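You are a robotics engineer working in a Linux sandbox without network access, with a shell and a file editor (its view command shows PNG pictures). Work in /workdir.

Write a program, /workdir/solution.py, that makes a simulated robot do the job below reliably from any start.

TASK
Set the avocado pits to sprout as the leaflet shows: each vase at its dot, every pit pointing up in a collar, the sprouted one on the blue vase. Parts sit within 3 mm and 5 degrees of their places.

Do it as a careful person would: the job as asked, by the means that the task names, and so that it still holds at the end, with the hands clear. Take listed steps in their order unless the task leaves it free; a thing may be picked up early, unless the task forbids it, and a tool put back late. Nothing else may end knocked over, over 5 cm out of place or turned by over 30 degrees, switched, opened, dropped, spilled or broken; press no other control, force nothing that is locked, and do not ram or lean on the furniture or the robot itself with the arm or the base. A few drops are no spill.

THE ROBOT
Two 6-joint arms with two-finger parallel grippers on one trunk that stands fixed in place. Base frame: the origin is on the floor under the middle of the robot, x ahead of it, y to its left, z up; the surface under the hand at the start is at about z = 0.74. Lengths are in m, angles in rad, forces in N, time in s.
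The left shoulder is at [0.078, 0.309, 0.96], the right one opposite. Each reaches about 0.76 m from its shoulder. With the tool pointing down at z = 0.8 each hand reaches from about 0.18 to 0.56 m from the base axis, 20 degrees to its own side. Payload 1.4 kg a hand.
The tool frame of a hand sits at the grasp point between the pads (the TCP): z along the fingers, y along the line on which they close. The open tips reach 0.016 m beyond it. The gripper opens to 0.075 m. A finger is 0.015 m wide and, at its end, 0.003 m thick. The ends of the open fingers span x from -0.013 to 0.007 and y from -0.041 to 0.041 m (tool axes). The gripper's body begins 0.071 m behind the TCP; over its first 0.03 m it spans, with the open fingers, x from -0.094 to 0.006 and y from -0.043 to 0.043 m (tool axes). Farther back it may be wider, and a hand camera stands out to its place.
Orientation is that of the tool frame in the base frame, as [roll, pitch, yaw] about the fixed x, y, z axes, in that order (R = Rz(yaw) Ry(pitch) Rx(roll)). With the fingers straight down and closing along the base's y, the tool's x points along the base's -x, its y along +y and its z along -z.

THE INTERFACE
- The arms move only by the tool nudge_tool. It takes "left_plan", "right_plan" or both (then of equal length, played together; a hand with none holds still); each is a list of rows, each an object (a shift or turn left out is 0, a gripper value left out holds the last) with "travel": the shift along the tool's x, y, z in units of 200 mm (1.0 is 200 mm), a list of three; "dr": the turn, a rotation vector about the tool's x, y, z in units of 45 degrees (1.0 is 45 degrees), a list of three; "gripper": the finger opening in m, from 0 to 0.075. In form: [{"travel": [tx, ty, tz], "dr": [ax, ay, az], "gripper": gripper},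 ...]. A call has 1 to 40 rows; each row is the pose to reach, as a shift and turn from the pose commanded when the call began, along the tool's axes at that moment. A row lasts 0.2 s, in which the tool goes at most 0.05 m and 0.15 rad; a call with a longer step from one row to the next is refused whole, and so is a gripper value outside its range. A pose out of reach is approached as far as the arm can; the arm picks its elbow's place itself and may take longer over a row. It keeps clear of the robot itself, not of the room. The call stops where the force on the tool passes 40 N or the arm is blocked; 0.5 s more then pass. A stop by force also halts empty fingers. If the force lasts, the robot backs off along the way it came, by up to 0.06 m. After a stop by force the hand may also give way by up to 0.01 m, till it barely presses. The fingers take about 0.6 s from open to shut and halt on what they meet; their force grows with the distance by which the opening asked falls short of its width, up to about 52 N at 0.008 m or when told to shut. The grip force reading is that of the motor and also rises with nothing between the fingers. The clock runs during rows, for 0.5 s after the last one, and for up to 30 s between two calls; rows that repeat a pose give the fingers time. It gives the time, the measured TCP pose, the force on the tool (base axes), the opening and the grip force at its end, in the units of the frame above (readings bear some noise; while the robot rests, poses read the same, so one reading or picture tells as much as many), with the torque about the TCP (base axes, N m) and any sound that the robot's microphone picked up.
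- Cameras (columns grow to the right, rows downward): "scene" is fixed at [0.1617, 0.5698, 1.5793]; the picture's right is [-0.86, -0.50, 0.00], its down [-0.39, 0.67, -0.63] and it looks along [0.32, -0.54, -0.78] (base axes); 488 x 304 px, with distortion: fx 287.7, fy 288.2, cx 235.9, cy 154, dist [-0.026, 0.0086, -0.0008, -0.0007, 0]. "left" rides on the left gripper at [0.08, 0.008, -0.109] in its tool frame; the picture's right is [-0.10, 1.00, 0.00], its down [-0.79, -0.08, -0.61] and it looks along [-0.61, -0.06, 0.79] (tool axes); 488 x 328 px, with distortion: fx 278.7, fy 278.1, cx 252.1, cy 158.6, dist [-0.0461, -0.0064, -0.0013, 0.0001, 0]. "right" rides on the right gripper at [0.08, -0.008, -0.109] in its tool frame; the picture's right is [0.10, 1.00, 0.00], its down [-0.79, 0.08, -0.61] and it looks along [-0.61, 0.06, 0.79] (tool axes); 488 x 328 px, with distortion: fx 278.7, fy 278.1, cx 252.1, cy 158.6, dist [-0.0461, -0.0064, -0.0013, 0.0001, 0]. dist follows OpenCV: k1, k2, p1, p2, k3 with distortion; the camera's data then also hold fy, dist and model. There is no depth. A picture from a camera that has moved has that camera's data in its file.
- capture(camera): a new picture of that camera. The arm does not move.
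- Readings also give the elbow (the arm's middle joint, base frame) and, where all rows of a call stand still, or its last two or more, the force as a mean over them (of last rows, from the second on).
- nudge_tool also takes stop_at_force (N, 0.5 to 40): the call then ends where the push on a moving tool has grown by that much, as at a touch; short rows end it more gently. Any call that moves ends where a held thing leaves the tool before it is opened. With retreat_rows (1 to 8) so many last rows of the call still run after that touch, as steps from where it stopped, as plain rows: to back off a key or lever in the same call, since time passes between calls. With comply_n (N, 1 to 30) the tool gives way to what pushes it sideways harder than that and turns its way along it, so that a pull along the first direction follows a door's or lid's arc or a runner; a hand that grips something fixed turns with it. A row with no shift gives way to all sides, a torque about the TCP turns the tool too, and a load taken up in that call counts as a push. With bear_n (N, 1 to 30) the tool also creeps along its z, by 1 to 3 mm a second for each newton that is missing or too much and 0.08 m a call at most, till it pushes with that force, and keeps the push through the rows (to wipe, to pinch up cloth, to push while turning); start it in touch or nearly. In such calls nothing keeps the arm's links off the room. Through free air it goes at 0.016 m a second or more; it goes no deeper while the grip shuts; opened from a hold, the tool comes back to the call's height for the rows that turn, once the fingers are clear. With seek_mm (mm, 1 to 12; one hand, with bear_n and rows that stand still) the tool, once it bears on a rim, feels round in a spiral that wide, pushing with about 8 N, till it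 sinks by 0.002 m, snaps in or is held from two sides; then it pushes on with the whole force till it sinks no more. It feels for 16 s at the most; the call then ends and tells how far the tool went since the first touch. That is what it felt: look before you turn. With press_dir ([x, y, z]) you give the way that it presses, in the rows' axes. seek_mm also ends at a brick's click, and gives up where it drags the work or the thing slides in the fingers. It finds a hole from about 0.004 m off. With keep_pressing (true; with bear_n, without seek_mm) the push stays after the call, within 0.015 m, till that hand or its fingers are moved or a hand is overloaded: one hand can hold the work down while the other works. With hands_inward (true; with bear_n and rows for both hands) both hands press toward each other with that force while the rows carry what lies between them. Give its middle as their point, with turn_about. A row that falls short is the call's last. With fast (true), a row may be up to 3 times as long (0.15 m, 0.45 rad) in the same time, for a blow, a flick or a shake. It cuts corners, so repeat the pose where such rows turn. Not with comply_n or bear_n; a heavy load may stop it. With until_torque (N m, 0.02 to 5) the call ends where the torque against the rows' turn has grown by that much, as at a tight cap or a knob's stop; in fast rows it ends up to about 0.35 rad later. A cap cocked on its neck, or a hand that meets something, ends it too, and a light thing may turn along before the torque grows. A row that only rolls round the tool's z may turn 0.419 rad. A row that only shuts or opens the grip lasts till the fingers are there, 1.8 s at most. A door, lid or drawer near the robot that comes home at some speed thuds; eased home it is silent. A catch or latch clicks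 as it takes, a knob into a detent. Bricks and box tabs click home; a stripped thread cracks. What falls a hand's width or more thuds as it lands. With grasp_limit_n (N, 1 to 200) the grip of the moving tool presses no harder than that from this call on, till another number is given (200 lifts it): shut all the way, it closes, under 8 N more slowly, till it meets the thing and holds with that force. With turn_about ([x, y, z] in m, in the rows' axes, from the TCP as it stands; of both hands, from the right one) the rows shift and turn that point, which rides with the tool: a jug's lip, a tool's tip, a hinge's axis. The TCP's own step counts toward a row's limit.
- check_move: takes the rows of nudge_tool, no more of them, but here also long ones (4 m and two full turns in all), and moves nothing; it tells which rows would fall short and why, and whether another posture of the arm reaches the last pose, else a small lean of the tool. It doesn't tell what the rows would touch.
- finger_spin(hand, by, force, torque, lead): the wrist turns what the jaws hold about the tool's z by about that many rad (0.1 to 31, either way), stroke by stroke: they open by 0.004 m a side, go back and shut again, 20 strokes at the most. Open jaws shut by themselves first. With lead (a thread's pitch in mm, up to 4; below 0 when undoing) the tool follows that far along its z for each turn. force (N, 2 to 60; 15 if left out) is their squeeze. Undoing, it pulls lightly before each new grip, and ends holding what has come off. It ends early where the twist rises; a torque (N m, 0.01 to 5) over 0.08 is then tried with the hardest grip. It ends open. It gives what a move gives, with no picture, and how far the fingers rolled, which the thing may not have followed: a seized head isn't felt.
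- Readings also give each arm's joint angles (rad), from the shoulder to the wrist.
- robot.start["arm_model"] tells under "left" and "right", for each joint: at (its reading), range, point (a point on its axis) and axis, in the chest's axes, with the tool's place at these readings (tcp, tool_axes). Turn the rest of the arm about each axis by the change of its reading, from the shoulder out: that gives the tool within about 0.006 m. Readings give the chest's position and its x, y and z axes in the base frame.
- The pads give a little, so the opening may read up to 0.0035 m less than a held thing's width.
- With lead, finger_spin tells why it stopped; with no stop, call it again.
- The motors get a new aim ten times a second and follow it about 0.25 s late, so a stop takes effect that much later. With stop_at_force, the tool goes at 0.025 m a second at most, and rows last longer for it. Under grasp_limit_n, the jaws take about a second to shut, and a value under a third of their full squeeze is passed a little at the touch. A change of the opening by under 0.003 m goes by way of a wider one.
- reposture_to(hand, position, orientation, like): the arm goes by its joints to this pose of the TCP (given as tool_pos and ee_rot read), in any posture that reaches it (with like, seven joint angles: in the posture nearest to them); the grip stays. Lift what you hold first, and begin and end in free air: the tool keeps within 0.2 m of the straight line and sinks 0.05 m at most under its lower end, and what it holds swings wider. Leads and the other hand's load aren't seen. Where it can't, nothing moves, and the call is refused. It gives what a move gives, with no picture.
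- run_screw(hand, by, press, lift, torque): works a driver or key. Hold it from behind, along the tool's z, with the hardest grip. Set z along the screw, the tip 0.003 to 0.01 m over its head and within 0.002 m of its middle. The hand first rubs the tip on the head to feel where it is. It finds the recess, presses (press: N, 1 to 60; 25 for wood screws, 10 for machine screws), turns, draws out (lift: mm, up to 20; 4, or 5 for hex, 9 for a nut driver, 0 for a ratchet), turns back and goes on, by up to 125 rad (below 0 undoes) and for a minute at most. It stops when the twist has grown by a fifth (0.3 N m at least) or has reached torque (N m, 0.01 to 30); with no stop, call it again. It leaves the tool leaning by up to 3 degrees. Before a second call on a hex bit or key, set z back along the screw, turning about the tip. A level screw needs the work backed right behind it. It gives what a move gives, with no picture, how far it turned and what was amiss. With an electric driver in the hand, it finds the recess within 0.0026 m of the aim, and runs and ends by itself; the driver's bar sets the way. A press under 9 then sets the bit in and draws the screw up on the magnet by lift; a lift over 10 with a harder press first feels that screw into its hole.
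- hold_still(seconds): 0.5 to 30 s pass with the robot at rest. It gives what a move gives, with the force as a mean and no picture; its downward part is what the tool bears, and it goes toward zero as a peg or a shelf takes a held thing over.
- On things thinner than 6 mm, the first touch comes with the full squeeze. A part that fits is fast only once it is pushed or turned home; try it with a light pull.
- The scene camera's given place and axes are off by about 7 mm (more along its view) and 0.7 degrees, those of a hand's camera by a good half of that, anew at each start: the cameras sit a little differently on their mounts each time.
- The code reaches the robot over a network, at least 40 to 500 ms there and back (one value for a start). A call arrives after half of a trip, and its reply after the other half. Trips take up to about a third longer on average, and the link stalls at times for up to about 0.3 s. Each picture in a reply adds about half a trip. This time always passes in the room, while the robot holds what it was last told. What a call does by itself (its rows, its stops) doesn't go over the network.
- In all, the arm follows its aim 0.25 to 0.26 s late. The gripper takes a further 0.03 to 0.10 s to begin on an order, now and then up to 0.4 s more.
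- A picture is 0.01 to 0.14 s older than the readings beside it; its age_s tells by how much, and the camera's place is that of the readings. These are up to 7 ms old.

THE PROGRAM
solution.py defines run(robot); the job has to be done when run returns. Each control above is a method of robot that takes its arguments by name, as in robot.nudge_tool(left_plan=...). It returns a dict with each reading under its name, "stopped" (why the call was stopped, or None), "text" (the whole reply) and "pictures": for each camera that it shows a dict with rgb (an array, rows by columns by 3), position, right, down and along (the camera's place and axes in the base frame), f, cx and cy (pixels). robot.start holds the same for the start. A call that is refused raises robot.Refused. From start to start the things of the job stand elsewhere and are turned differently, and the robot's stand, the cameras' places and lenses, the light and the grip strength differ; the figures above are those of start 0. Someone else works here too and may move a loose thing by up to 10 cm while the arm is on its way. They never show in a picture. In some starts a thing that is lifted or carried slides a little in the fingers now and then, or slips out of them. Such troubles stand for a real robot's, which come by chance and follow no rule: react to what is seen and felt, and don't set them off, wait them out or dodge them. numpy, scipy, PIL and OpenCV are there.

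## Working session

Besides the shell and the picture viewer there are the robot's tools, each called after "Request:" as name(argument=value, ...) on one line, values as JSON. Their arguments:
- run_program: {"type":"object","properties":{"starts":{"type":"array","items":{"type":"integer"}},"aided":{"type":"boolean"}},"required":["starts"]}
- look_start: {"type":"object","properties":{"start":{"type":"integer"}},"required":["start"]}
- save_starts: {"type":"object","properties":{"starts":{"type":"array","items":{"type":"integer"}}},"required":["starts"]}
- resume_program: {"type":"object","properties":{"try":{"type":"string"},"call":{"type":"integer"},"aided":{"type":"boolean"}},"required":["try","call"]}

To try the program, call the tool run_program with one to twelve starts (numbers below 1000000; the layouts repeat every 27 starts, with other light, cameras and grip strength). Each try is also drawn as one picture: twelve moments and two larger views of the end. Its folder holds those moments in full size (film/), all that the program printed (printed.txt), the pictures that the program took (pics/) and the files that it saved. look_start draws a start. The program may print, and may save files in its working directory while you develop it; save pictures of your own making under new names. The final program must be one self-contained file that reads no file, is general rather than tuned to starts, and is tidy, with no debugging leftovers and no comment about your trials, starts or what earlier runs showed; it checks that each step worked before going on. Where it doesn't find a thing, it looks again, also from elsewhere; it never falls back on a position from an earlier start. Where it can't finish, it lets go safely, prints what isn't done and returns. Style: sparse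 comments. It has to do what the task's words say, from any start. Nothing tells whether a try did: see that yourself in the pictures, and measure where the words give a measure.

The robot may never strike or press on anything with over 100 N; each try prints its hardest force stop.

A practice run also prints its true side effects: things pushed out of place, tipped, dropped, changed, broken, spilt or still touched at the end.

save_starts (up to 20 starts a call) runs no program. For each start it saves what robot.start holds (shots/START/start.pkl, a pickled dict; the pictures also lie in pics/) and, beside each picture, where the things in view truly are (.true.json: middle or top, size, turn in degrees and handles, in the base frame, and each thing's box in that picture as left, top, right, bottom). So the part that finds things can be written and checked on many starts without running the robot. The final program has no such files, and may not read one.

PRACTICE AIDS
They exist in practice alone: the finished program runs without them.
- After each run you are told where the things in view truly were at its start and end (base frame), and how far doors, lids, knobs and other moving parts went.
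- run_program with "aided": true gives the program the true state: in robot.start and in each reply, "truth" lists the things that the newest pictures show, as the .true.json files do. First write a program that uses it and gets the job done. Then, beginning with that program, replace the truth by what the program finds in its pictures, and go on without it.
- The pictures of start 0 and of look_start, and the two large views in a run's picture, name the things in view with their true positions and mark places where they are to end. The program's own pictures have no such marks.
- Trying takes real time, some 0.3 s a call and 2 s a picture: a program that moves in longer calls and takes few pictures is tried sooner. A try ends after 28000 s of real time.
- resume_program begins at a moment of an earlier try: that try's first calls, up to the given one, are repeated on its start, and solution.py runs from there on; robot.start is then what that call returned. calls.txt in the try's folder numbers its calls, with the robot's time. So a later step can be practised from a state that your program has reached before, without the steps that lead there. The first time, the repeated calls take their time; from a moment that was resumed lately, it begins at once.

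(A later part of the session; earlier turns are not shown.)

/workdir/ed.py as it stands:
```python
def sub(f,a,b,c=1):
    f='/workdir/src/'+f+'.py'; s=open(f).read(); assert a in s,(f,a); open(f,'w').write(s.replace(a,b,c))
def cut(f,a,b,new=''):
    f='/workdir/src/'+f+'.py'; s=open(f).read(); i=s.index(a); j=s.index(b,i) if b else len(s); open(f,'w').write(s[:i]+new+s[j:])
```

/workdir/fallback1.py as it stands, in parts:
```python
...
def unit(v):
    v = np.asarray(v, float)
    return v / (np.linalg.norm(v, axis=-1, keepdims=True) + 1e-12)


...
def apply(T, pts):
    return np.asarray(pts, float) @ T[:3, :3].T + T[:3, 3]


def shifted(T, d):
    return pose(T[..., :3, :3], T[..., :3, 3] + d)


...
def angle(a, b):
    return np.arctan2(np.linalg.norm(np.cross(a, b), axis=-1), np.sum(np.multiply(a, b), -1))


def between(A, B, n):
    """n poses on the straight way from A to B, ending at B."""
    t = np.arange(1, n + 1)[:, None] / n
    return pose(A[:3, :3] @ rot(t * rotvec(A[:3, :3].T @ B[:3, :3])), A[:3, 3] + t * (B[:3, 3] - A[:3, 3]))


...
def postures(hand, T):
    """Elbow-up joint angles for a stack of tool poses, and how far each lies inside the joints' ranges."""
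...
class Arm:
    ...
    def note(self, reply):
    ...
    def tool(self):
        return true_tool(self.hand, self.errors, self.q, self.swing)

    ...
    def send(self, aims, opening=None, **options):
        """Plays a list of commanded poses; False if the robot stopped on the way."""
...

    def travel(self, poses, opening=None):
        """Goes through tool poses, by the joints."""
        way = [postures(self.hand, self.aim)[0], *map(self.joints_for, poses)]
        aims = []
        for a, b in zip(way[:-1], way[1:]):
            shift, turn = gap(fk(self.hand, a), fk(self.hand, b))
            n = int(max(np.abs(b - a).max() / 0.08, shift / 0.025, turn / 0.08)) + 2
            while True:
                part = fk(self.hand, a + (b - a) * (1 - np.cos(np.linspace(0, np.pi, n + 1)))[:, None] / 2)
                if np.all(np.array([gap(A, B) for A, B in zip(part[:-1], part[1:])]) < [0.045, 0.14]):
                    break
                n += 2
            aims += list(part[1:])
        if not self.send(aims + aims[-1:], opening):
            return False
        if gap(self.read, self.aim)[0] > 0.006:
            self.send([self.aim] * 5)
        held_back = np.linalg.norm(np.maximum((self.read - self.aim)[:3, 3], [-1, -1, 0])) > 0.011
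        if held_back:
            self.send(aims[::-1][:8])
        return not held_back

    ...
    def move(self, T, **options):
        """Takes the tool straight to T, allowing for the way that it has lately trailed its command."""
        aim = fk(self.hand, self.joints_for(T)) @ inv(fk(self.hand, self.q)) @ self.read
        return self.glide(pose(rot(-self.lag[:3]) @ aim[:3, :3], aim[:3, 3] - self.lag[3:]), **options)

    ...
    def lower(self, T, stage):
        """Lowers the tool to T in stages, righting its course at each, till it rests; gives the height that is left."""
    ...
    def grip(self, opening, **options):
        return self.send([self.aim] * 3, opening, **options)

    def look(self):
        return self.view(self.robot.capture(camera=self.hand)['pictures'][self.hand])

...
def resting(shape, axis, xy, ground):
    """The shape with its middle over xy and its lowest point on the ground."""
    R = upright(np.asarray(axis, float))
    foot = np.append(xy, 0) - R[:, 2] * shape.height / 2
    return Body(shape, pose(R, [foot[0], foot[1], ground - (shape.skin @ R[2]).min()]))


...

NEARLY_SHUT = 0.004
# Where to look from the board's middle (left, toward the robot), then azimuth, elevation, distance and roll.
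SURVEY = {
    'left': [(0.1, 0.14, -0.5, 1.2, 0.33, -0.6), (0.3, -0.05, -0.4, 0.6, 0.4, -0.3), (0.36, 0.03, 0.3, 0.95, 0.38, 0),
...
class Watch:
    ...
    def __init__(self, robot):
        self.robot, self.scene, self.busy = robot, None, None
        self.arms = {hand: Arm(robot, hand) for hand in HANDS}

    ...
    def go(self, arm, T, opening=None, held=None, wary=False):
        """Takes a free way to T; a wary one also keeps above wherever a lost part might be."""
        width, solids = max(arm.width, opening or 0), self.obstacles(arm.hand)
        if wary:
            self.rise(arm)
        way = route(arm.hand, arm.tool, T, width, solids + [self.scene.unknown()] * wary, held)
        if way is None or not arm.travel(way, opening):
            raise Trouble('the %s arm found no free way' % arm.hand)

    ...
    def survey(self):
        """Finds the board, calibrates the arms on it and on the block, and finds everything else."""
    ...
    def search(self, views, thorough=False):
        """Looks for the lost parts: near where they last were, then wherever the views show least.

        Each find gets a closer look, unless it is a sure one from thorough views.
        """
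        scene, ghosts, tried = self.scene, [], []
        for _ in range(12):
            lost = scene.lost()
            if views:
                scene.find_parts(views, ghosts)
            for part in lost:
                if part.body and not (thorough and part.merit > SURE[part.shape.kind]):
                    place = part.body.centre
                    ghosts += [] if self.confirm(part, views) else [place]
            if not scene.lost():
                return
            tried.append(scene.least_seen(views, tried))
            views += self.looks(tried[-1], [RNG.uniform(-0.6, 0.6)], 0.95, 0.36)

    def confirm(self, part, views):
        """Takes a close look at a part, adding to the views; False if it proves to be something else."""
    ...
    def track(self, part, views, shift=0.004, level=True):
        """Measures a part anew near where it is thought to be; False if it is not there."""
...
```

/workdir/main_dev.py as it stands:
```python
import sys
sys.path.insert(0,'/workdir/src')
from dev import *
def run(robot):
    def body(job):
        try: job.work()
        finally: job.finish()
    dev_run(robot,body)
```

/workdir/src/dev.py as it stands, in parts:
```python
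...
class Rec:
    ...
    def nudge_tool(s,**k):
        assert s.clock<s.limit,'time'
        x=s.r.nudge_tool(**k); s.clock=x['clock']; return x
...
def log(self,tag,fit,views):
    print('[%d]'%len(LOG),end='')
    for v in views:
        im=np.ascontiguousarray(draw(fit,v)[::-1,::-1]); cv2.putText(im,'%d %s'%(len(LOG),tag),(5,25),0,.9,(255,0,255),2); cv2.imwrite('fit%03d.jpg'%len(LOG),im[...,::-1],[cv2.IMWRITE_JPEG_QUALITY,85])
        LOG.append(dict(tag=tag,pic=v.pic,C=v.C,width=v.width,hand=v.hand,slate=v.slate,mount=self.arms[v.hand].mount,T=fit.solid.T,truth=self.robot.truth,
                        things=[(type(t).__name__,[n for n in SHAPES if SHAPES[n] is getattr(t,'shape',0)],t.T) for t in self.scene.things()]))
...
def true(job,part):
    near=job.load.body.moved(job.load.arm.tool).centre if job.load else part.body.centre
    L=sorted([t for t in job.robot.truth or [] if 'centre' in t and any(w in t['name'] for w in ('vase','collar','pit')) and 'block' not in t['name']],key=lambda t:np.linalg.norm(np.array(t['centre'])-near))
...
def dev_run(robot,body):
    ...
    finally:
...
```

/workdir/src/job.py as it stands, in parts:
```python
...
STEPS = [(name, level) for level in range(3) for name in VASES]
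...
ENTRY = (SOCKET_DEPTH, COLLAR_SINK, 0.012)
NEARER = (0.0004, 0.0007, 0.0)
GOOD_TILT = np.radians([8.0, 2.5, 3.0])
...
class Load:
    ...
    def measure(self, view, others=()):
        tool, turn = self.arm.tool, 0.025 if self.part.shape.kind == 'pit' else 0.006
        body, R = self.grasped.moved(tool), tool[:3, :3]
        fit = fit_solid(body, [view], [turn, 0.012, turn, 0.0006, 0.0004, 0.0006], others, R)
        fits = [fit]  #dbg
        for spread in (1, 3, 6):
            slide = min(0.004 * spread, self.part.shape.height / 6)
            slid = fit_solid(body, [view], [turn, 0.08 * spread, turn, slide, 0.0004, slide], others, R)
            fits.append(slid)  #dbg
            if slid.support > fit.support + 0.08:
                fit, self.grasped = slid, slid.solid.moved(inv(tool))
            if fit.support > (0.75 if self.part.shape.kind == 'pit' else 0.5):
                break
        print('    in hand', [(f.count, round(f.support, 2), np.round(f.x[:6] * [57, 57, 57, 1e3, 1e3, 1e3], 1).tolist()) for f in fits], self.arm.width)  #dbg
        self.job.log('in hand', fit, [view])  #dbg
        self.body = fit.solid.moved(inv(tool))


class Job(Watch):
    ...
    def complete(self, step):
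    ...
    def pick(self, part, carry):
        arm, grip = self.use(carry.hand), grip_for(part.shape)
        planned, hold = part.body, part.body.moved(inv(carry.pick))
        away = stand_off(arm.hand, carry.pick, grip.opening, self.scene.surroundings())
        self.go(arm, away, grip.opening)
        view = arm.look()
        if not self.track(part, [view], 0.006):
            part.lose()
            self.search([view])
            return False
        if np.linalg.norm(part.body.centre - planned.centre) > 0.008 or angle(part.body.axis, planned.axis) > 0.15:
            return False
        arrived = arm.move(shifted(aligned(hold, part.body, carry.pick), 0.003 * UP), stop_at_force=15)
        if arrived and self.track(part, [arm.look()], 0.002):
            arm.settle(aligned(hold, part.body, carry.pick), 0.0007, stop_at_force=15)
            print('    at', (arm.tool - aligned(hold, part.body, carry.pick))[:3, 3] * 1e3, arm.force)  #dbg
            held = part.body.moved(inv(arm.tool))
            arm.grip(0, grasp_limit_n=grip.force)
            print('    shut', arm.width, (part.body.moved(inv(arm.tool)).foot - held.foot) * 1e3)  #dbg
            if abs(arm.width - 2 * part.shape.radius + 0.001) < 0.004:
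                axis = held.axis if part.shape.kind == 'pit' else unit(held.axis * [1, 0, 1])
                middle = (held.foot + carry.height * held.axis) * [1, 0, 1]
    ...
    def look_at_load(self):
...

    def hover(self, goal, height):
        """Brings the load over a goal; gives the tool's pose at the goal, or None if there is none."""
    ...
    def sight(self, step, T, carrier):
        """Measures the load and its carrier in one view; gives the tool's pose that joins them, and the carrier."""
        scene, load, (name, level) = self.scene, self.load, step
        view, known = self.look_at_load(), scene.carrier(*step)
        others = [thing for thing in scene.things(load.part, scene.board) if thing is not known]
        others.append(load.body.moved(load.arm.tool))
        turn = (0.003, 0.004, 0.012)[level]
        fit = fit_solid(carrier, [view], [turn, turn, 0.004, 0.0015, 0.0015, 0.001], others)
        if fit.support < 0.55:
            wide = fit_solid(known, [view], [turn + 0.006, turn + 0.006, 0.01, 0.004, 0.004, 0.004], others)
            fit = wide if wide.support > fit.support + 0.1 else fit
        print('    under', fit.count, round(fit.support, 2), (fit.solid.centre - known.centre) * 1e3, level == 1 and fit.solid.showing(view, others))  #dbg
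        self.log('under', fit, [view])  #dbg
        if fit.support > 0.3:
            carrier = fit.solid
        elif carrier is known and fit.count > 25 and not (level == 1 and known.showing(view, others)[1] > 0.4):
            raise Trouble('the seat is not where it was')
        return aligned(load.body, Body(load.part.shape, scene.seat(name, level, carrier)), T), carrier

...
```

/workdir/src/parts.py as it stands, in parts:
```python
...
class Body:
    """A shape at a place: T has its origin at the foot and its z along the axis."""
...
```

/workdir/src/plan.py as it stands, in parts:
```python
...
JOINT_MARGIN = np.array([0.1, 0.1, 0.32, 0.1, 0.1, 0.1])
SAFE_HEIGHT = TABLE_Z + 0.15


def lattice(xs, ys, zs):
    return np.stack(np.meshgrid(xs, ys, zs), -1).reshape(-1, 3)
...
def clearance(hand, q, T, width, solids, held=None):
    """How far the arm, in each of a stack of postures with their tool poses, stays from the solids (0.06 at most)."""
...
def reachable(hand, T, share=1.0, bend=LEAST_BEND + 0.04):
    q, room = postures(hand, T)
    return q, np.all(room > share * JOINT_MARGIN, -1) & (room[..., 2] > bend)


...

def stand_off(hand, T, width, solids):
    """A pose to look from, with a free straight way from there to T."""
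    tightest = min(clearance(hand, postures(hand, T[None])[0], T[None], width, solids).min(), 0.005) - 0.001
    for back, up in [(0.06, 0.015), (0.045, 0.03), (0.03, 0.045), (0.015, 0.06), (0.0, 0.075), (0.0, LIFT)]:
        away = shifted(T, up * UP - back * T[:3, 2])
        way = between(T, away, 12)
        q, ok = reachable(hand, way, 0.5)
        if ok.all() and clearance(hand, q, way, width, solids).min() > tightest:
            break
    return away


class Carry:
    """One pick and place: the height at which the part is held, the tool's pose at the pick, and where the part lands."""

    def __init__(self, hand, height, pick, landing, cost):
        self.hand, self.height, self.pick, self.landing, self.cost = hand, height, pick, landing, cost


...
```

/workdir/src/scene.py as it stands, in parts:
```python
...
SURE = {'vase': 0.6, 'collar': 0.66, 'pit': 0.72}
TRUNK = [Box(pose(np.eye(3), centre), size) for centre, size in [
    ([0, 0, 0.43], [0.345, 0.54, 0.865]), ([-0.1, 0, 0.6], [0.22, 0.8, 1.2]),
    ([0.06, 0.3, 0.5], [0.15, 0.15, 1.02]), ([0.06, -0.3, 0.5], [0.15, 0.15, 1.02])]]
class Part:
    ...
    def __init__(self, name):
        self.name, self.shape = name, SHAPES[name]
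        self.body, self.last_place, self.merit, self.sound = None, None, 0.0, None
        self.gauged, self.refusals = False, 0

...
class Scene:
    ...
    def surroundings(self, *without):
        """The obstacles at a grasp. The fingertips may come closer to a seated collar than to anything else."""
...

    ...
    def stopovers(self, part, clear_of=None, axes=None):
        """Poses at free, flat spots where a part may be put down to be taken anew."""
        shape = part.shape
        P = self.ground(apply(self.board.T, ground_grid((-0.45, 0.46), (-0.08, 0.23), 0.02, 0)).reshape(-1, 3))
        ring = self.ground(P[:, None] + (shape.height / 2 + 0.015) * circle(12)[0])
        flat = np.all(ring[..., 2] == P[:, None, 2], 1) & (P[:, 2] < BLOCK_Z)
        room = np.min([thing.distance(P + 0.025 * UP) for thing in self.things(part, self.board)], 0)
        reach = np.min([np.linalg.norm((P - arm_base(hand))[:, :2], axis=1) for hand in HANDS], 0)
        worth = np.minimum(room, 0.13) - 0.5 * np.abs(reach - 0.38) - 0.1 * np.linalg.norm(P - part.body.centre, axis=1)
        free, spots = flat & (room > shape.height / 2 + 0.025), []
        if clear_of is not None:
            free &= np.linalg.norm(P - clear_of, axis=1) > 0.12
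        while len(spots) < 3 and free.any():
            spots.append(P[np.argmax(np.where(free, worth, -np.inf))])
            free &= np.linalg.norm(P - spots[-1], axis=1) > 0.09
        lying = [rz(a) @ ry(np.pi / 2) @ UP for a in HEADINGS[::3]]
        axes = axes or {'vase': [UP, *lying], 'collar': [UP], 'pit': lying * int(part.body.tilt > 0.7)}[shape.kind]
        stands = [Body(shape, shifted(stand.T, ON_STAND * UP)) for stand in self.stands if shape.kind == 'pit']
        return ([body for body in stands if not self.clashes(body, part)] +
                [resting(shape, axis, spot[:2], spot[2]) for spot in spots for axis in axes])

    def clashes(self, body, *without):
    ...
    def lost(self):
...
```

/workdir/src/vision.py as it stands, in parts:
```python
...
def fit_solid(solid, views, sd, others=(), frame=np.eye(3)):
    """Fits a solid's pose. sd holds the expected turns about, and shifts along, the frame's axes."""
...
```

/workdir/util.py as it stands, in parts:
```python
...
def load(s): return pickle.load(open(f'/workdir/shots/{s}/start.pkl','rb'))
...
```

```bash
cd /workdir; cp main_dev.py solution.py; cat > t26.py <<'E'
import sys,pickle,glob,collections
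sys.path.insert(0,'/workdir/src')
from job import *
for d in sorted(glob.glob('runs/02[2-9]*/log.pkl')):
    try: L,shots,cal=pickle.load(open(d,'rb'))
    except Exception as e: continue
    c=collections.Counter((t['name'].split()[0],t['tilt'],round(t['centre'][2],3)) for s in shots for t in s['truth'] or [] if 'avocado' in t['name'] and 'tilt' in t and t['tilt']>30)
    c=[(k,v) for k,v in c.most_common(4) if v>3]
    if c: print(d[5:-8],c)
E
OMP_NUM_THREADS=1 python t26.py
```

```text
025_start0 [(('plain', 96, 0.768), 185), (('plain', 104, 0.756), 183)]
025_start3 [(('plain', 99, 0.768), 26), (('plain', 96, 0.768), 16), (('plain', 115, 0.776), 9)]
028_start11 [(('plain', 99, 0.768), 16), (('plain', 108, 0.768), 16), (('plain', 99, 0.756), 5)]
028_start13 [(('sprouted', 100, 0.764), 62), (('plain', 104, 0.768), 29), (('plain', 104, 0.756), 5)]
029_start17 [(('plain', 96, 0.016), 305), (('plain', 108, 0.768), 14), (('plain', 111, 0.75), 5)]
029_start25 [(('plain', 108, 0.768), 96), (('plain', 108, 0.811), 8), (('plain', 91, 0.794), 7)]
```

```bash
cd /workdir; rm -rf src_bak3; cp -r src src_bak3; cat > e1.py <<'E'
from ed import *
# trunk margin, lying tilt, no-op stopovers
sub('scene',"([0, 0, 0.43], [0.345, 0.54, 0.865])","([0, 0, 0.43], [0.37, 0.565, 0.885])")
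sub('scene',"""        lying = [rz(a) @ ry(np.pi / 2) @ UP for a in HEADINGS[::3]]
""","""        lying = [rz(a) @ ry(np.radians(LYING_TILT.get(part.name, 90))) @ UP for a in HEADINGS[::3]]
""")
sub('scene',"""        return ([body for body in stands if not self.clashes(body, part)] +
                [resting(shape, axis, spot[:2], spot[2]) for spot in spots for axis in axes])
""","""        bodies = [body for body in stands if not self.clashes(body, part)]
        bodies += [resting(shape, axis, spot[:2], spot[2]) for spot in spots for axis in axes]
        return [body for body in bodies
                if np.linalg.norm(body.centre - part.body.centre) > 0.04 or angle(body.axis, part.body.axis) > 0.35]
""")
sub('scene',"TRUNK = [","LYING_TILT = {'pit': 108, 'sprout': 100}\nTRUNK = [")
sub('scene',"self.gauged, self.refusals = False, 0","self.gauged, self.refusals, self.misses = False, 0, 0")
# barred postures
sub('plan',"SAFE_HEIGHT = TABLE_Z + 0.15\n","SAFE_HEIGHT = TABLE_Z + 0.15\n# The postures that each arm has failed to get to.\nBARRED = {hand: [] for hand in HANDS}\n")
sub('plan',"""    return q, np.all(room > share * JOINT_MARGIN, -1) & (room[..., 2] > bend)
""","""    ok = np.all(room > share * JOINT_MARGIN, -1) & (room[..., 2] > bend)
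    for barred in BARRED[hand]:
        ok &= np.abs(q - barred).max(-1) > 0.12
    return q, ok
""")
sub('watch',"""        if way is None or not arm.travel(way, opening):
""","""        if way is None or not arm.travel(way, opening, CARRY_PACE if held else 1.0):
            if way is None or not held or arm.width > 0.75 * width:
                BARRED[arm.hand].append(postures(arm.hand, T)[0])
""")
sub('watch',"NEARLY_SHUT = 0.004\n","NEARLY_SHUT = 0.004\nCARRY_PACE = 0.35\n")
sub('arm',"def travel(self, poses, opening=None):","def travel(self, poses, opening=None, pace=1.0):")
sub('arm',"n = int(max(np.abs(b - a).max() / 0.08, shift / 0.025, turn / 0.08)) + 2","n = int(max(np.abs(b - a).max() / 0.08, shift / 0.025 / pace, turn / 0.08)) + 2")
# searching
sub('watch',"self.robot, self.scene, self.busy = robot, None, None","self.robot, self.scene, self.busy, self.vain_searches = robot, None, None, 0")
sub('watch',"        for _ in range(12):\n            lost = scene.lost()","        for _ in range(12 if self.vain_searches < 3 else 2):\n            lost = scene.lost()")
sub('watch',"""0.6)], 0.95, 0.36)
""","""0.6)], 0.95, 0.36)
        self.vain_searches += 1
""")
# stand-off
cut('plan',"def stand_off(","class Carry",'''def stand_off(hand, T, width, solids, whole=None):
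    """A pose to look from, if possible with a body whole in the picture, and a free straight way from there to T."""
    tightest = min(clearance(hand, postures(hand, T[None])[0], T[None], width, solids).min(), 0.005) - 0.001
    shifts = [whole.centre - apply(T, [-0.028, 0, 0.07])] if whole else []
    shifts += [up * UP - back * T[:3, 2] for back, up in [(0.06, 0.015), (0.045, 0.03), (0.03, 0.045), (0.015, 0.06), (0, 0.075)]]
    for shift in shifts:
        way = between(T, shifted(T, shift), 12)
        q, ok = reachable(hand, way, 0.5)
        if ok.all() and clearance(hand, q, way, width, solids).min() > tightest:
            return way[-1]
    return shifted(T, LIFT * UP)


''')
sub('job',"""        away = stand_off(arm.hand, carry.pick, grip.opening, self.scene.surroundings())
""","""        tall = part.shape.kind == 'vase'
        away = stand_off(arm.hand, carry.pick, grip.opening, self.scene.surroundings(), tall and planned)
""")
sub('job',"if arrived and self.track(part, [arm.look()], 0.002):","if arrived and self.track(part, [arm.look()] + [view] * tall, 0.002):")
sub('job',"""        fit = fit_solid(body, [view], [turn, 0.012, turn, 0.0006, 0.0004, 0.0006], others, R)
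""","""        play = [0.02, 0.001, 0.0008] if self.part.shape.kind == 'vase' else [0.012, 0.0006, 0.0006]
        fit = fit_solid(body, [view], [turn, play[0], turn, play[1], 0.0004, play[2]], others, R)
""")
sub('job',"        if fit.support < 0.55:\n            wide","        if fit.support < 0.55 and (level or fit.count > 40):\n            wide")
sub('job',"NEARER = (0.0004,","NEARER = (0.0003,")
E
python e1.py; grep -n "def seat" -A24 src/job.py; grep -n -B3 -A40 "blue, 0\|'blue', 0" runs/029_start25/full.txt | sed -n 1,110p | cut -c1-220
```

```text
182:    def seat(self, step):
183-        """Takes the load down into its seat; False if it will not go."""
184-        arm, level, carrier = self.load.arm, step[1], self.scene.carrier(*step)
185-        T = self.hover(Body(self.load.part.shape, self.scene.seat(*step)), ENTRY[level] + 0.018)
186-        if T is None:
187-            return False
188-        ahead = unit(np.cross(T[:3, 1], UP))
189-        for offset in np.array([0, 0, 0.0013, -0.0013, 0.0026, -0.0026]) - NEARER[level]:
190-            for height in (ENTRY[level] + 0.006, 0.004 if level else ENTRY[level] + 0.0025):
191-                T, carrier = self.sight(step, T, carrier)
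192-                arm.lower(shifted(T, offset * ahead + height * UP), 0.006)
193-            T, carrier = self.sight(step, T, carrier)
194-            T = shifted(T, offset * ahead)
195-            left = arm.alight(T) if level else arm.lower(T, 0.003)
196-            print('  down', (arm.tool - T)[:3, 3] * 1e3, self.true(self.load.part))  #dbg
197-            if left < 0.004:
198-                return True
199-            arm.move(shifted(T, (ENTRY[level] + 0.012) * UP))
200-        return False
201-
202-    def put_down(self, landings):
203-        """Sets the load on the first of some landings, or else of the free spots, that the hand can reach."""
204-        load, part = self.load, self.load.part
205-        as_held = [tool_axes(heading, 0.5) @ load.body.axis for heading in (0, 0.7, -0.7)]
206-        for landing in landings + self.scene.stopovers(part) + self.scene.stopovers(part, axes=as_held):
99-    track green [(128, 0.59, 0.93, 3.3), (128, 0.57, 0.96, 0.1)] [ 1.02 -1.24 -1.08]
100-[28]  check True [ 0.05 -0.07 57.3 ] [ 0.98 -1.18 -1.08] [('green', [0.581, 0.057, 0.809], 0), ('orange', [0.591, 0.152, 0.799], 0)]
101-
102: ('blue', 0) blue left cost 0.3 h 0.077 lean 40 direct t 268
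103-    track blue [(130, 0.63, 0.83, 3.4), (130, 0.66, 0.84, 0.1)] [ 1.39 -2.05 -2.66]
104-[29]    track blue [(217, 0.57, 0.82, 0.9), (217, 0.52, 0.81, 0.1)] [-0.9   2.19  2.23]
105-[30]    at [1.03 0.03 1.57] [-3.1 -0.9  0.1]
106-    shut 0.0458 [0. 0. 0.]
107-    in hand [(200, 0.66, [0.1, -1.0, -0.1, 0.9, -0.4, 0.9]), (202, 0.59, [0.1, -0.1, -0.1, 1.3, -0.3, 0.2])] 0.0458
108-[31]    route 0.02 5
109-    in hand [(200, 0.57, [0.1, -1.0, -0.1, 0.9, -0.4, 0.9]), (201, 0.58, [0.1, -1.1, -0.1, 0.8, -0.4, 1.0])] 0.0458
110-[32]    under 6 0.0 [0. 0. 0.] False
111-[33]      lower [-2.37  1.77  1.68] [ 2.3 -1.4 -1.9] lag -4.7
112-      lower [-1.21  0.92  0.45] [-1.8  1.2 -0.4] lag -1.8
113-      lower [ 0.7  -0.25  0.98] [-2.7  1.7 -1.1] lag -1.5
114-      lower [-0.15  0.3  -1.18] [ 1.8 -0.2 -1. ] lag -3.2
115-    in hand [(200, 0.54, [-0.0, -1.0, 0.0, 0.8, -0.2, 0.9]), (200, 0.55, [-0.0, -1.2, 0.0, 0.7, -0.2, 1.0])] 0.0458
116-[34]    under 11 0.0 [0. 0. 0.] False
117-[35]      lower [ 0.07  0.25 -0.03] [ 0.3 -0.3 -1.4] lag -3.0
118-    in hand [(200, 0.54, [-0.0, -1.0, 0.0, 0.8, -0.3, 0.9]), (202, 0.56, [0.0, -1.2, -0.0, 0.8, -0.3, 1.0])] 0.0458
119-[36]    under 19 0.61 [9.04 6.32 5.08] False
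120-[37]      lower [ 0.16 -0.44 13.39] [-2.5  1.9 -0.6] lag -1.3
121-      lower [-0.42  0.13 10.65] [-0.5 -1.3 -1.3] lag -1.5
122-      lower [ 1.37 -0.16  9.91] [-3.4  2.  -0.6] lag 0.1
123-      lower [1.25 0.01 9.66] [ 2.5 -1.5  4.8] lag 1.8
124-  down [1.25 0.01 9.66] [('blue', [0.569, -0.034, 0.841], 1), ('green', [0.581, 0.057, 0.809], 0)]
125-    in hand [(200, 0.57, [0.1, -0.8, -0.1, 0.9, -0.4, 0.9]), (201, 0.58, [0.1, -0.9, -0.1, 0.9, -0.4, 0.9])] 0.0458
126-[38]    under 10 0.0 [9.04 6.32 5.08] False
127-[39]      lower [-0.97  0.59 -0.75] [ 1.6 -1.9 -0.6] lag -2.2
128-    in hand [(200, 0.56, [0.1, -0.8, -0.1, 0.9, -0.3, 0.9]), (201, 0.54, [0.0, 3.5, -0.1, 3.5, -0.4, -2.0])] 0.0458
129-[40]    under 13 0.61 [11.13  7.17  5.77] False
130-[41]      lower [ 0.16 -0.16  0.38] [-2.8  1.4 -0.7] lag -1.1
131-    in hand [(201, 0.58, [0.1, -0.8, -0.1, 0.9, -0.3, 0.9]), (200, 0.58, [0.1, -0.9, -0.1, 0.8, -0.4, 1.0])] 0.0458
132-[42]    under 13 0.81 [12.15  7.76  6.01] False
133-[43]      lower [ 0.22  1.39 16.91] [ 3.8 -2.3 -1.2] lag -1.7
134-      lower [-0.12 -0.42 14.24] [-0.4 -0.7 -1.2] lag -2.5
135-      lower [-0.29 -0.17  9.67] [ 1.8 -2.1  0.1] lag -2.5
136-      lower [ 1.11 -1.05  9.26] [ 0.9 -0.7  2.9] lag 0.5
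137-      lower [ 2.34 -1.85  9.36] [ 1.3 -0.8  5. ] lag 1.9
138-  down [ 2.34 -1.85  9.36] [('blue', [0.581, -0.027, 0.849], 1), ('green', [0.581, 0.057, 0.809], 0)]
139-    in hand [(198, 0.48, [0.2, 0.3, -0.2, 0.3, -0.4, 0.4]), (202, 0.46, [0.1, 2.0, -0.1, 0.1, -0.1, 0.0]), (206, 0.5, [0.0, 2.0, -0.1, 3.4, -0.5, -2.9]), (209, 0.5, [0.0, 2.0, -0.1, 3.4, -0.5, -3.0])] 0.0458
140-[44]    under 8 0.0 [12.15  7.76  6.01] False
141-[45]      lower [-1.8   0.99 -4.93] [ 1.5 -1.3 -0.6] lag -5.0
142-    in hand [(197, 0.5, [0.2, 0.9, -0.2, 0.2, -0.4, 0.3]), (202, 0.48, [0.1, 2.0, -0.1, 0.9, -0.2, -0.7])] 0.0458
--
200-      lower [4.57 1.66 3.47] [-1.9 -1.   4.4] lag 4.9
201-    track blue [(133, 0.73, 0.86, 1.1), (131, 0.71, 0.87, 0.1)] [-4.31 -2.12 -2.47]
202-[69]
203: ('blue', 0) blue left cost 0.3 h 0.077 lean 40 direct t 384
204-    track blue [(130, 0.74, 0.86, 1.3), (130, 0.72, 0.85, 0.0)] [-1.03 -1.24 -0.8 ]
205-[70]    track blue [(225, 0.66, 0.68, 1.5), (218, 0.57, 0.68, 0.1)] [-1.86 -0.34  2.11]
206-[71]    at [ 0.16  0.41 -0.32] [ 0.3 -0.1 -1.2]
207-    shut 0.0456 [-0.5  -0.07  0.24]
208-    in hand [(198, 0.65, [-0.1, 0.8, 0.1, -0.3, -0.3, -0.1]), (200, 0.66, [-0.1, 0.8, 0.1, -0.8, -0.2, 0.3])] 0.0456
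209-[72]    route 0.018 4
210-    in hand [(198, 0.67, [-0.0, 0.7, 0.0, -0.2, -0.4, -0.3]), (199, 0.65, [-0.0, 1.0, 0.0, -0.1, -0.4, -0.3])] 0.0456
211-[73]    under 10 0.0 [0. 0. 0.] False
212-[74]      lower [-1.88  1.29  2.64] [ 0.6 -1.5 -0.9] lag -2.1
213-      lower [-0.99  0.76  0.32] [-1.6  1.9 -1. ] lag -1.4
214-    in hand [(198, 0.68, [-0.1, 0.7, 0.1, -0.1, -0.4, -0.3]), (201, 0.66, [-0.1, 1.0, 0.1, 0.0, -0.4, -0.4])] 0.0456
215-[75]    under 17 0.6 [8.73 7.3  3.65] False
216-[76]    in hand [(198, 0.68, [-0.1, 0.7, 0.1, -0.2, -0.4, -0.3]), (200, 0.67, [-0.1, 0.9, 0.1, -0.0, -0.4, -0.4])] 0.0456
217-[77]    under 17 0.59 [8.78 7.34 3.66] False
218-[78]      lower [-0.55  0.13 18.06] [-2.4  2.3 -0.7] lag -1.4
219-      lower [ 0.01 -0.13 15.17] [ 0.4 -0.1  0.4] lag -1.6
220-      lower [ 0.26  1.08 12.61] [-0.2  0.7  1.3] lag -1.7
221-      lower [ 0.24  0.74 11.36] [-0.1 -0.2  3. ] lag 0.6
222-      lower [ 0.64  0.36 11.47] [ 0.4 -0.2  4.2] lag 2.1
223-      lower [ 1.02  0.2  10.34] [-0.4 -0.1  5.2] lag 2.7
224-      lower [ 1.36 -0.02 10.58] [-3.9  2.8  5.3] lag 3.4
225-  down [ 1.36 -0.02 10.58] [('blue', [0.569, -0.036, 0.845], 1), ('green', [0.581, 0.057, 0.809], 0)]
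226-    in hand [(198, 0.61, [0.0, 0.6, -0.0, -0.3, -0.5, -0.5]), (196, 0.54, [0.0, 0.8, 0.0, -1.6, -0.3, 0.6])] 0.0455
227-[79]    under 13 0.73 [10.12  6.63  4.76] False
228-[80]    in hand [(198, 0.6, [0.0, 0.7, -0.0, -0.3, -0.5, -0.5]), (196, 0.55, [0.0, 0.9, 0.0, -1.5, -0.3, 0.6])] 0.0455
229-[81]    under 14 0.82 [10.59  6.78  4.94] False
230-[82]      lower [-0.69 -0.59 -1.92] [-1.3  1.3 -1.3] lag -1.9
231-    in hand [(198, 0.59, [-0.0, 0.7, 0.0, -0.3, -0.5, -0.5]), (196, 0.56, [-0.1, 0.8, 0.1, -1.7, -0.2, 0.7])] 0.0455
232-[83]    under 15 0.8 [10.07  7.43  4.33] False
233-[84]      lower [-0.99 -0.33 13.07] [ 0.  -0.7 -1.9] lag -4.7
234-      lower [ 1.38 -1.49 12.53] [ 3.4 -2.3  1.6] lag 0.1
235-      lower [ 0.97 -0.51 10.69] [ 0.  -0.4  2.5] lag 1.1
236-      lower [ 1.32 -0.13 10.56] [-0.2  0.5  2.7] lag 1.7
237-  down [ 1.32 -0.13 10.56] [('blue', [0.581, -0.029, 0.845], 1), ('green', [0.581, 0.057, 0.809], 0)]
238-    in hand [(198, 0.61, [0.0, 0.6, -0.0, -0.3, -0.5, -0.5]), (196, 0.55, [0.0, 0.9, -0.0, -1.6, -0.3, 0.6])] 0.0455
239-[85]    under 13 0.76 [10.99  7.31  4.88] False
240-[86]    in hand [(198, 0.61, [0.1, 0.7, -0.0, -0.3, -0.5, -0.5]), (196, 0.56, [0.0, 0.8, -0.0, -1.6, -0.3, 0.6])] 0.0455
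241-[87]    under 13 0.79 [11.57  7.57  5.07] False
242-[88]      lower [ 0.18 -0.31  0.65] [-2.5  2.  -1.7] lag -1.7
243-      lower [ 0.03 -0.53  0.95] [-2.2  1.5 -0.5] lag -0.7
--
302-      lower [2.24 1.02 2.51] [-1.  -0.1  4.3] lag 3.1
303-    track blue [(133, 0.72, 0.86, 1.7), (134, 0.75, 0.88, 0.0)] [ 2.56  1.1  -1.6 ]
304-[110]
305: ('blue', 0) blue left cost 0.3 h 0.077 lean 40 direct t 494
306-    track blue [(132, 0.66, 0.87, 3.7), (131, 0.72, 0.85, 0.1)] [-0.25 -1.07 -0.33]
307-[111]    track blue [(222, 0.59, 0.75, 1.4), (219, 0.56, 0.7, 0.1)] [-2.43 -0.45  1.49]
308-[112]    at [-0.29  0.23 -0.18] [ 1.3  0.3 -0.5]
309-    shut 0.0457 [ 0.12 -0.5   0.02]
310-    in hand [(197, 0.67, [0.1, 0.9, -0.1, -0.5, -0.4, -0.5]), (197, 0.67, [0.1, 1.0, -0.1, -0.6, -0.4, -0.4])] 0.0457
311-[113]    route 0.018 4
312-    in hand [(197, 0.62, [0.2, 0.9, -0.2, -0.5, -0.4, -0.5]), (197, 0.63, [0.2, 1.0, -0.2, -0.5, -0.4, -0.5])] 0.0457
313-[114]    under 10 0.0 [0. 0. 0.] False
314-[115]      lower [-2.06  1.66  1.96] [ 1.4 -0.6 -1.7] lag -2.7
315-      lower [-1.39  1.22  0.9 ] [-0.9  1.4 -1.2] lag -1.1
316-      lower [-0.45  0.5   0.08] [-0.6  0.9 -1.1] lag -1.6
317-    in hand [(197, 0.63, [0.2, 0.9, -0.2, -0.5, -0.5, -0.5]), (197, 0.61, [0.2, 1.1, -0.2, -0.5, -0.4, -0.5])] 0.0457
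318-[116]    under 18 0.6 [8.02 6.43 3.59] False
319-[117]    in hand [(197, 0.62, [0.2, 0.9, -0.2, -0.5, -0.4, -0.5]), (197, 0.6, [0.2, 1.1, -0.1, -0.6, -0.4, -0.5])] 0.0457
320-[118]    under 18 0.63 [7.71 6.33 3.46] False
321-[119]      lower [ 0.96 -1.62 18.97] [ 3.2 -1.5 -1.3] lag -1.1
```

```bash
cd /workdir; cat > solution.py <<'E'
import sys
sys.path.insert(0,'/workdir/src')
from dev import *
def seat(self, step):
    arm, level, carrier = self.load.arm, step[1], self.scene.carrier(*step)
    T = self.hover(Body(self.load.part.shape, self.scene.seat(*step)), ENTRY[level] + 0.018)
    ahead = unit(np.cross(T[:3, 1], UP))
    for k,(a,b) in enumerate([(3,0),(-3,0),(0,3),(2,-2)]):
        off=(a*ahead+b*np.cross(UP,ahead))/1000
        for height in (ENTRY[level] + 0.006, ENTRY[level] + 0.0025):
            T, carrier = self.sight(step, T, carrier)
            arm.lower(shifted(T, off + height * UP), 0.006)
        T, carrier = self.sight(step, T, carrier)
        left = arm.lower(shifted(T,off), 0.003); arm.look()
        print('  DOWN', a,b,(arm.tool - T)[:3, 3] * 1e3, self.true(self.load.part)[:1])
        if left>.004:
            d=arm.aim[:3,:3].T@-UP; before=arm.aim
            r=self.robot.nudge_tool(**{arm.hand+'_plan':[{'travel':[0,0,0],'dr':[0,0,0]}]*3},bear_n=5,seek_mm=5,press_dir=d.tolist())
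            arm.note(r); print('  SEEK',r['stopped'],'|',r['text'][:420].replace('\n',' ; '))
            arm.aim=arm.read; r1=arm.read; arm.send([arm.aim]*2); print('  RESTS',(arm.read-r1)[:3,3]*1e3)
            self.look_at_load()
            print('  AFTER',(arm.tool - T)[:3, 3] * 1e3, arm.force, self.true(self.load.part)[:1], [t['centre'] for t in self.robot.truth if 'block' in t['name']])
        if k<3: arm.move(shifted(arm.tool, (T[2,3]-arm.tool[2,3]+ENTRY[level] + 0.012) * UP))
    return True
Job.seat=seat
def run(robot):
    def body(job):
        job.survey()
        for s in STEPS[:3]: job.complete(s)
    dev_run(robot,body)
E
```

```text
(no output)
```

Request:
run_program(starts=[22], aided=true)

```text
start 22: the program ran to its end; ended at 347 s after 212 calls; force stops 0; side effects: none; picture: runs/031_start22/film.png
truly, at the start (base frame, m): stone vase block middle [0.612, 0.046, 0.767], turned 79.0 degrees; orange sprouting vase middle [0.494, 0.329, 0.787], turned 42.0 degrees; white pit collar middle [0.356, 0.184, 0.754], turned -166.0 degrees; plain avocado pit middle [0.445, -0.16, 0.781], turned -90.0 degrees; green sprouting vase middle [0.41, 0.3, 0.797], turned -111.0 degrees; white pit collar middle [0.386, 0.012, 0.765], turned -89.0 degrees; plain avocado pit middle [0.525, -0.225, 0.781], turned -90.0 degrees; blue sprouting vase middle [0.612, 0.368, 0.807], turned 128.0 degrees; white pit collar middle [0.384, -0.071, 0.765], turned -140.0 degrees; sprouted avocado pit middle [0.606, -0.16, 0.801], turned -90.0 degrees; red tape gun middle [0.374, 0.719, 0.769], turned 10.0 degrees
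truly, at the end (base frame, m): stone vase block middle [0.612, 0.046, 0.767], turned 79.0 degrees; orange sprouting vase middle [0.594, -0.048, 0.799], turned 69.0 degrees; white pit collar middle [0.356, 0.184, 0.754], turned -166.0 degrees; plain avocado pit middle [0.446, -0.16, 0.781], turned -91.0 degrees; green sprouting vase middle [0.612, 0.046, 0.809], turned -102.0 degrees; white pit collar middle [0.386, 0.012, 0.765], turned -89.0 degrees; plain avocado pit middle [0.526, -0.225, 0.781], turned -91.0 degrees; blue sprouting vase middle [0.612, 0.368, 0.807], turned 128.0 degrees; white pit collar middle [0.384, -0.071, 0.765], turned -140.0 degrees; sprouted avocado pit middle [0.606, -0.16, 0.801], turned -91.0 degrees; short slate board middle [0.525, 0.05, 0.751], turned -90.0 degrees
cpu 15 pics 57 done 110000000 trouble 14 watch.Trouble: a part could not be seated
```

```bash
cd /workdir; grep -E "^ ?\(|DOWN|SEEK|RESTS|AFTER|STOP|TROU|Error" runs/031_start22/full.txt | cut -c1-520 | head -70
```

```text
 ('orange', 0) orange left cost 0.6 h 0.038 lean 45 direct t 60
  DOWN 3 0 [ 1.63 -1.21 12.48] [('orange', [0.596, -0.048, 0.812], 1)]
  SEEK stopped in row 3 (left hand): it sank and bears again, or is held from two sides; the commanded pose is now the measured one | clock: 123.2 ; left_tool_pos: [0.5874, -0.0545, 0.8257] ; left_ee_rot: [3.128, 0.941, 2.538] ; left_contact_force: [-0.8, -0.1, 0.2] ; left_mean force: [-2.08, 0.81, 5.09] ; left_ft_torque: [-0.04, -0.06, 0.0] ; left_width: 0.0454 ; left_grasp_force: 29.5 ; left_joint angles: [0.593, 0.974, 0.0, 1.271, -0.044, 1.576, -0.007] ; left_elbow: [0.26, 0.1659, 1.1049] ; right_tool_pos: [0.2
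  RESTS [-0.3  0.3 -0.4]
[10]  AFTER [-2.39  0.72  1.27] [-0.76  0.65  0.65] [('orange', [0.593, -0.046, 0.8], 4)] [[0.612, 0.046, 0.767]]
  DOWN -3 0 [-1.13  1.2  12.93] [('orange', [0.594, -0.047, 0.812], 1)]
  SEEK stopped in row 3 (left hand): it sank and bears again, or is held from two sides; the commanded pose is now the measured one | clock: 136.9 ; left_tool_pos: [0.5916, -0.056, 0.8235] ; left_ee_rot: [3.138, 0.869, 2.553] ; left_contact_force: [-2.4, 1.9, 2.9] ; left_mean force: [-1.16, 1.07, 3.43] ; left_ft_torque: [-0.01, 0.1, -0.01] ; left_width: 0.0454 ; left_grasp_force: 29.7 ; left_joint angles: [0.592, 1.031, 0.0, 1.119, 0.124, 1.578, 0.003] ; left_elbow: [0.2642, 0.1651, 1.0963] ; right_tool_pos: [0.247
  RESTS [ 0.   0.  -0.1]
[17]  AFTER [ 0.52  0.26 -0.01] [-1.99  1.    2.09] [('orange', [0.595, -0.048, 0.799], 0)] [[0.612, 0.046, 0.767]]
  DOWN 0 3 [2.01 1.78 1.33] [('orange', [0.596, -0.047, 0.799], 1)]
  DOWN 2 -2 [ 0.39 -1.5   1.22] [('orange', [0.595, -0.049, 0.8], 2)]
 ('green', 0) green left cost 0.3 h 0.054 lean 40 direct t 170
  DOWN 3 0 [ 1.43 -0.46  0.07] [('green', [0.613, 0.045, 0.809], 0)]
  DOWN -3 0 [-1.08  1.15 15.95] [('green', [0.61, 0.046, 0.825], 0)]
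  SEEK None | clock: 237.5 ; left_tool_pos: [0.6013, 0.0379, 0.8378] ; left_ee_rot: [3.117, 0.895, 2.709] ; left_contact_force: [5.4, -1.9, 3.5] ; left_mean force: [0.47, 0.1, 4.76] ; left_ft_torque: [0.02, -0.07, 0.04] ; left_width: 0.0456 ; left_grasp_force: 29.9 ; left_joint angles: [0.463, 0.84, 0.0, 1.44, -0.033, 1.618, 0.019] ; left_elbow: [0.2552, 0.2032, 1.1355] ; right_tool_pos: [0.2473, -0.417, 1.0194] ; right_ee_rot: [3.133, -0.059, 3.066] ; r
  RESTS [ 0.   0.  -0.1]
[47]  AFTER [-5.56 -1.21 -1.47] [ 4.58 -1.19  3.68] [('green', [0.609, 0.046, 0.81], 4)] [[0.612, 0.046, 0.767]]
  DOWN 0 3 [-1.83  2.6  -0.55] [('green', [0.611, 0.046, 0.809], 0)]
  DOWN 2 -2 [ 5.97 -3.58  2.41] [('green', [0.616, 0.043, 0.812], 9)]
    STOP fell short [-1.72  0.83 -0.18] 0.0576  1.1]
 ('blue', 0) blue left cost 0.4 h 0.064 lean 55 direct t 262
  TROUBLE the left arm found no free way
  TROUBLE the left arm found no free way
  TROUBLE the left arm found no free way
  TROUBLE the left arm found no free way
  TROUBLE the left arm found no free way
  TROUBLE the left arm found no free way
  TROUBLE the left arm found no free way
  TROUBLE the left arm found no free way
  TROUBLE the left arm found no free way
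  TROUBLE the left arm found no free way
  TROUBLE the left arm found no free way
  TROUBLE the left arm found no free way
  TROUBLE the left arm found no free way
  TROUBLE the left arm found no free way
```

```bash
cd /workdir; tail -42 runs/031_start22/full.txt | cut -c1-600 | head -34; grep -n "" runs/031_start22/calls.txt | tail -12 | cut -c1-200
```

```text
    track green [(126, 0.62, 0.81, 0.8), (127, 0.6, 0.8, 0.0)] [-0.81 -0.36 -1.06]
[60]  check True [ 0.02 -0.02 57.3 ] [-0.83 -0.34 -1.06] [('green', [0.612, 0.046, 0.809], 0), ('orange', [0.594, -0.048, 0.799], 0)]

 ('blue', 0) blue left cost 0.4 h 0.064 lean 55 direct t 262
    late [-13.14   3.86 -10.78] 2.283437189751859
  TROUBLE the left arm found no free way
    late [-13.65   5.24 -10.03] 1.616201617293928
  TROUBLE the left arm found no free way
    late [-14.91   5.7  -11.02] 1.6778789149467541
  TROUBLE the left arm found no free way
    late [-14.22   5.2   -9.91] 1.545
  TROUBLE the left arm found no free way
    late [-14.33   5.18 -10.41] 1.5276721035756027
  TROUBLE the left arm found no free way
    late [-14.13   6.03  -8.97] 1.6037062171812224
  TROUBLE the left arm found no free way
    late [-13.45   4.88 -10.63] 1.7673809237721267
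  TROUBLE the left arm found no free way
    late [-13.58   5.99  -9.24] 1.6532543950307854
  TROUBLE the left arm found no free way
    late [-13.52   4.84  -9.43] 1.7729905135651638
  TROUBLE the left arm found no free way
    late [-15.    5.5 -10.6] 1.6934120080916184
  TROUBLE the left arm found no free way
    late [-14.53   4.76 -10.32] 1.7608165872254733
  TROUBLE the left arm found no free way
    late [-14.7    4.07  -9.77] 1.5518777483210378
  TROUBLE the left arm found no free way
    late [-15.45   4.56  -9.61] 1.6395133135309574
  TROUBLE the left arm found no free way
    late [-14.01   4.98 -10.06] 1.8147849421932658
  TROUBLE the left arm found no free way
Traceback (most recent call last):
  File "/workdir/src/dev.py", line 42, in dev_run
201:201 326.6 s nudge_tool
202:202 328.2 s nudge_tool
203:203 329.8 s nudge_tool
204:204 331.8 s nudge_tool
205:205 333.5 s nudge_tool
206:206 335.3 s nudge_tool
207:207 337.1 s nudge_tool
208:208 338.8 s nudge_tool
209:209 340.4 s nudge_tool
210:210 342.9 s nudge_tool
211:211 344.5 s nudge_tool
212:212 346.7 s nudge_tool
```

View /workdir/runs/031_start22/film.png

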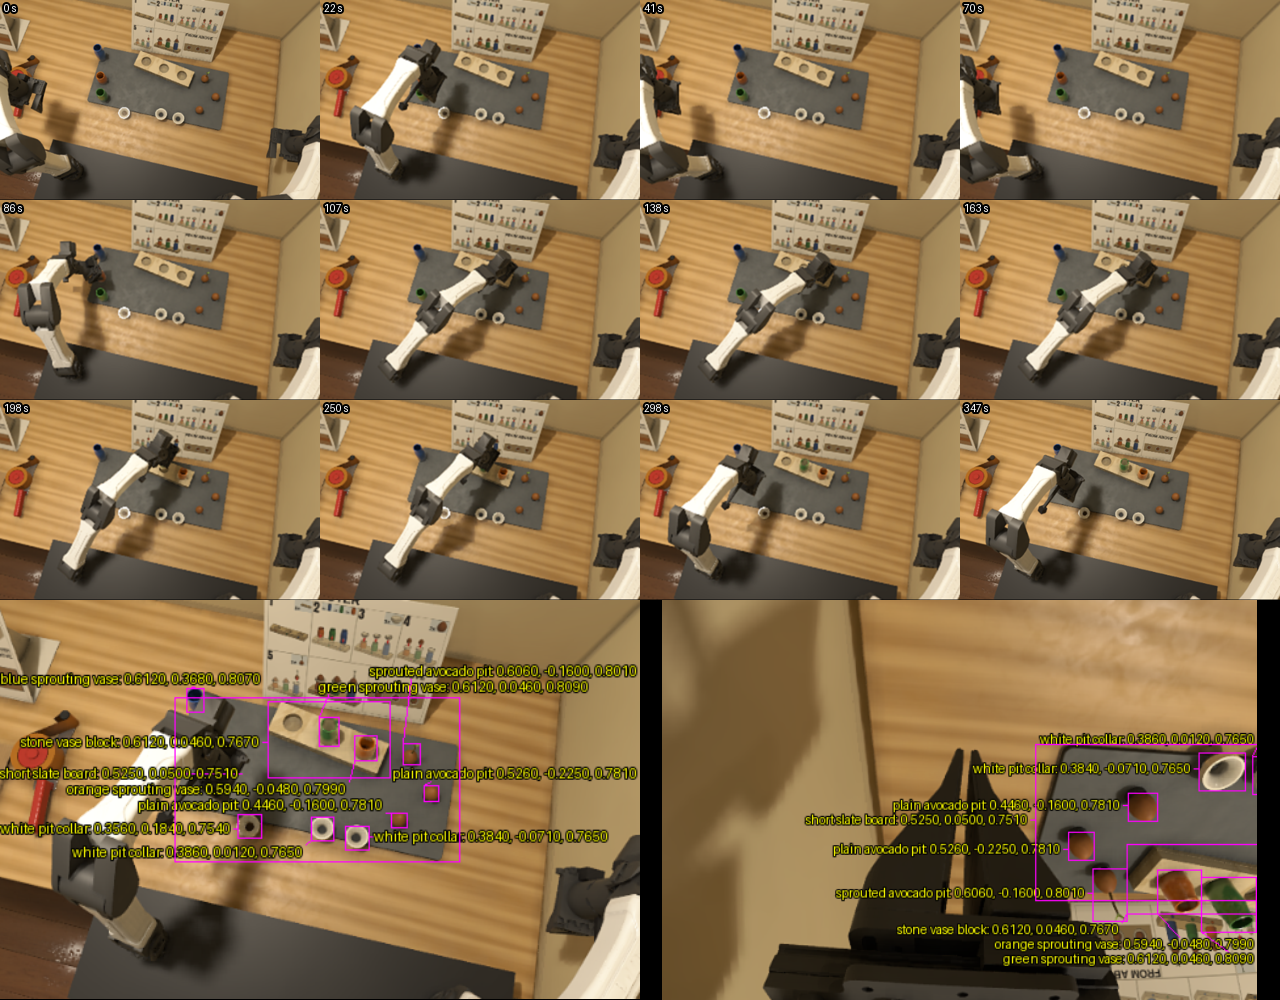

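```bash
cd /workdir; grep -n -B14 -A8 "STOP fell" runs/031_start22/full.txt | cut -c1-420; grep -A8 -m1 "STOP fell" runs/029_start18/full.txt | cut -c1-420; grep -l "STOP fell" runs/*/full.txt
```

```text
144-    in hand [(201, 0.48, [-0.1, -5.0, 0.1, 0.5, -0.2, -0.2]), (193, 0.54, [-0.1, -6.8, 0.0, -1.6, 0.0, 2.1]), (193, 0.54, [-0.1, -6.8, 0.0, -1.6, 0.0, 2.1]), (193, 0.54, [-0.1, -6.8, 0.0, -1.6, 0.0, 2.1])] 0.0457
145-[54]    under 87 0.9 [-0.8  -2.57 -1.39] False
146-[55]    in hand [(201, 0.46, [-0.1, -4.5, 0.1, 0.4, -0.2, -0.2]), (194, 0.54, [-0.0, -7.6, 0.0, -1.3, 0.0, 2.0])] 0.0457
147-[56]    under 87 0.9 [-0.81 -2.54 -1.4 ] False
148-[57]    in hand [(193, 0.55, [-0.2, 0.9, 0.1, -0.3, -0.2, 0.1]), (193, 0.54, [-0.0, 0.8, 0.0, -0.3, 0.0, 0.1])] 0.0457
149-[58]    under 87 0.91 [-0.78 -2.52 -1.42] False
150-[59]      lower [-8.84  2.74 16.87] [0.7 1.5 8.5] lag -16.1
151-      lower [-2.15 -0.12 15.03] [-3.8  3.2  7.5] lag -14.5
152-      lower [-0.54 -1.21 13.77] [1.1 0.8 9.2] lag -12.6
153-      lower [ 2.81 -1.73 12.8 ] [1.4 0.7 7.1] lag -13.0
154-      lower [ 4.53 -1.76  8.33] [ 0.3  0.8 -0.2] lag -14.7
155-      lower [ 4.83 -0.87  1.06] [ 1.5  1.  -0.5] lag -17.2
156-      lower [ 4.96 -0.94  2.41] [ 6.  -2.8  0.7] lag -13.4
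157-  DOWN 2 -2 [ 5.97 -3.58  2.41] [('green', [0.616, 0.043, 0.812], 9)]
158:    STOP fell short [-1.72  0.83 -0.18] 0.0576  1.1]
159-right_mean force: [-0.09, -0.04, -0.31]
160-right_ft_torque: [0.04, 0.0, 0.03]
161-right_width: 0.0035
162-right_grasp_force: 0.0
163-right_joint angles: [-0.469, 0.016, 0.0, 1.663, 1.518, 1.587, -0.394]
164-right_elbow: [0.0797, -0.3116, 1.2228]
165-left joints allow a turn about the tool's z of: [2.094, -2.094]
166-chest position: [0.0001, -0.0001, 0.96]
    STOP fell short [0.1 0.6 1.1] 0.0715 t angles: [1.187, 0.663, 0.0, 1.618, 0.188, 2.007, 0.592]
right_elbow: [0.1276, -0.1292, 1.1667]
right hand out of reach, approached as far as the arm can: row 31 (row 31: the arm would meet the robot's body; short by 0.012 m and 0.0 rad)
right joints allow a turn about the tool's z of: [1.396, -2.618]
chest position: [0.0, 0.0, 0.96]
chest axes: [[1.0, 0.0, 0.0], [0.0, 1.0, 0.0], [0.0, 0.0, 1.0]]
  TROUBLE the right arm found no free way
    track collar [(233, 0.7, 0.61, 1.2)] [1.49 0.97 2.36]
[71]    track green [(175, 0.66, 0.85, 3.7), (176, 0.62, 0.85, 0.0)] [ 0.62  0.6  -0.69]
runs/029_start18/full.txt
runs/031_start22/full.txt
```

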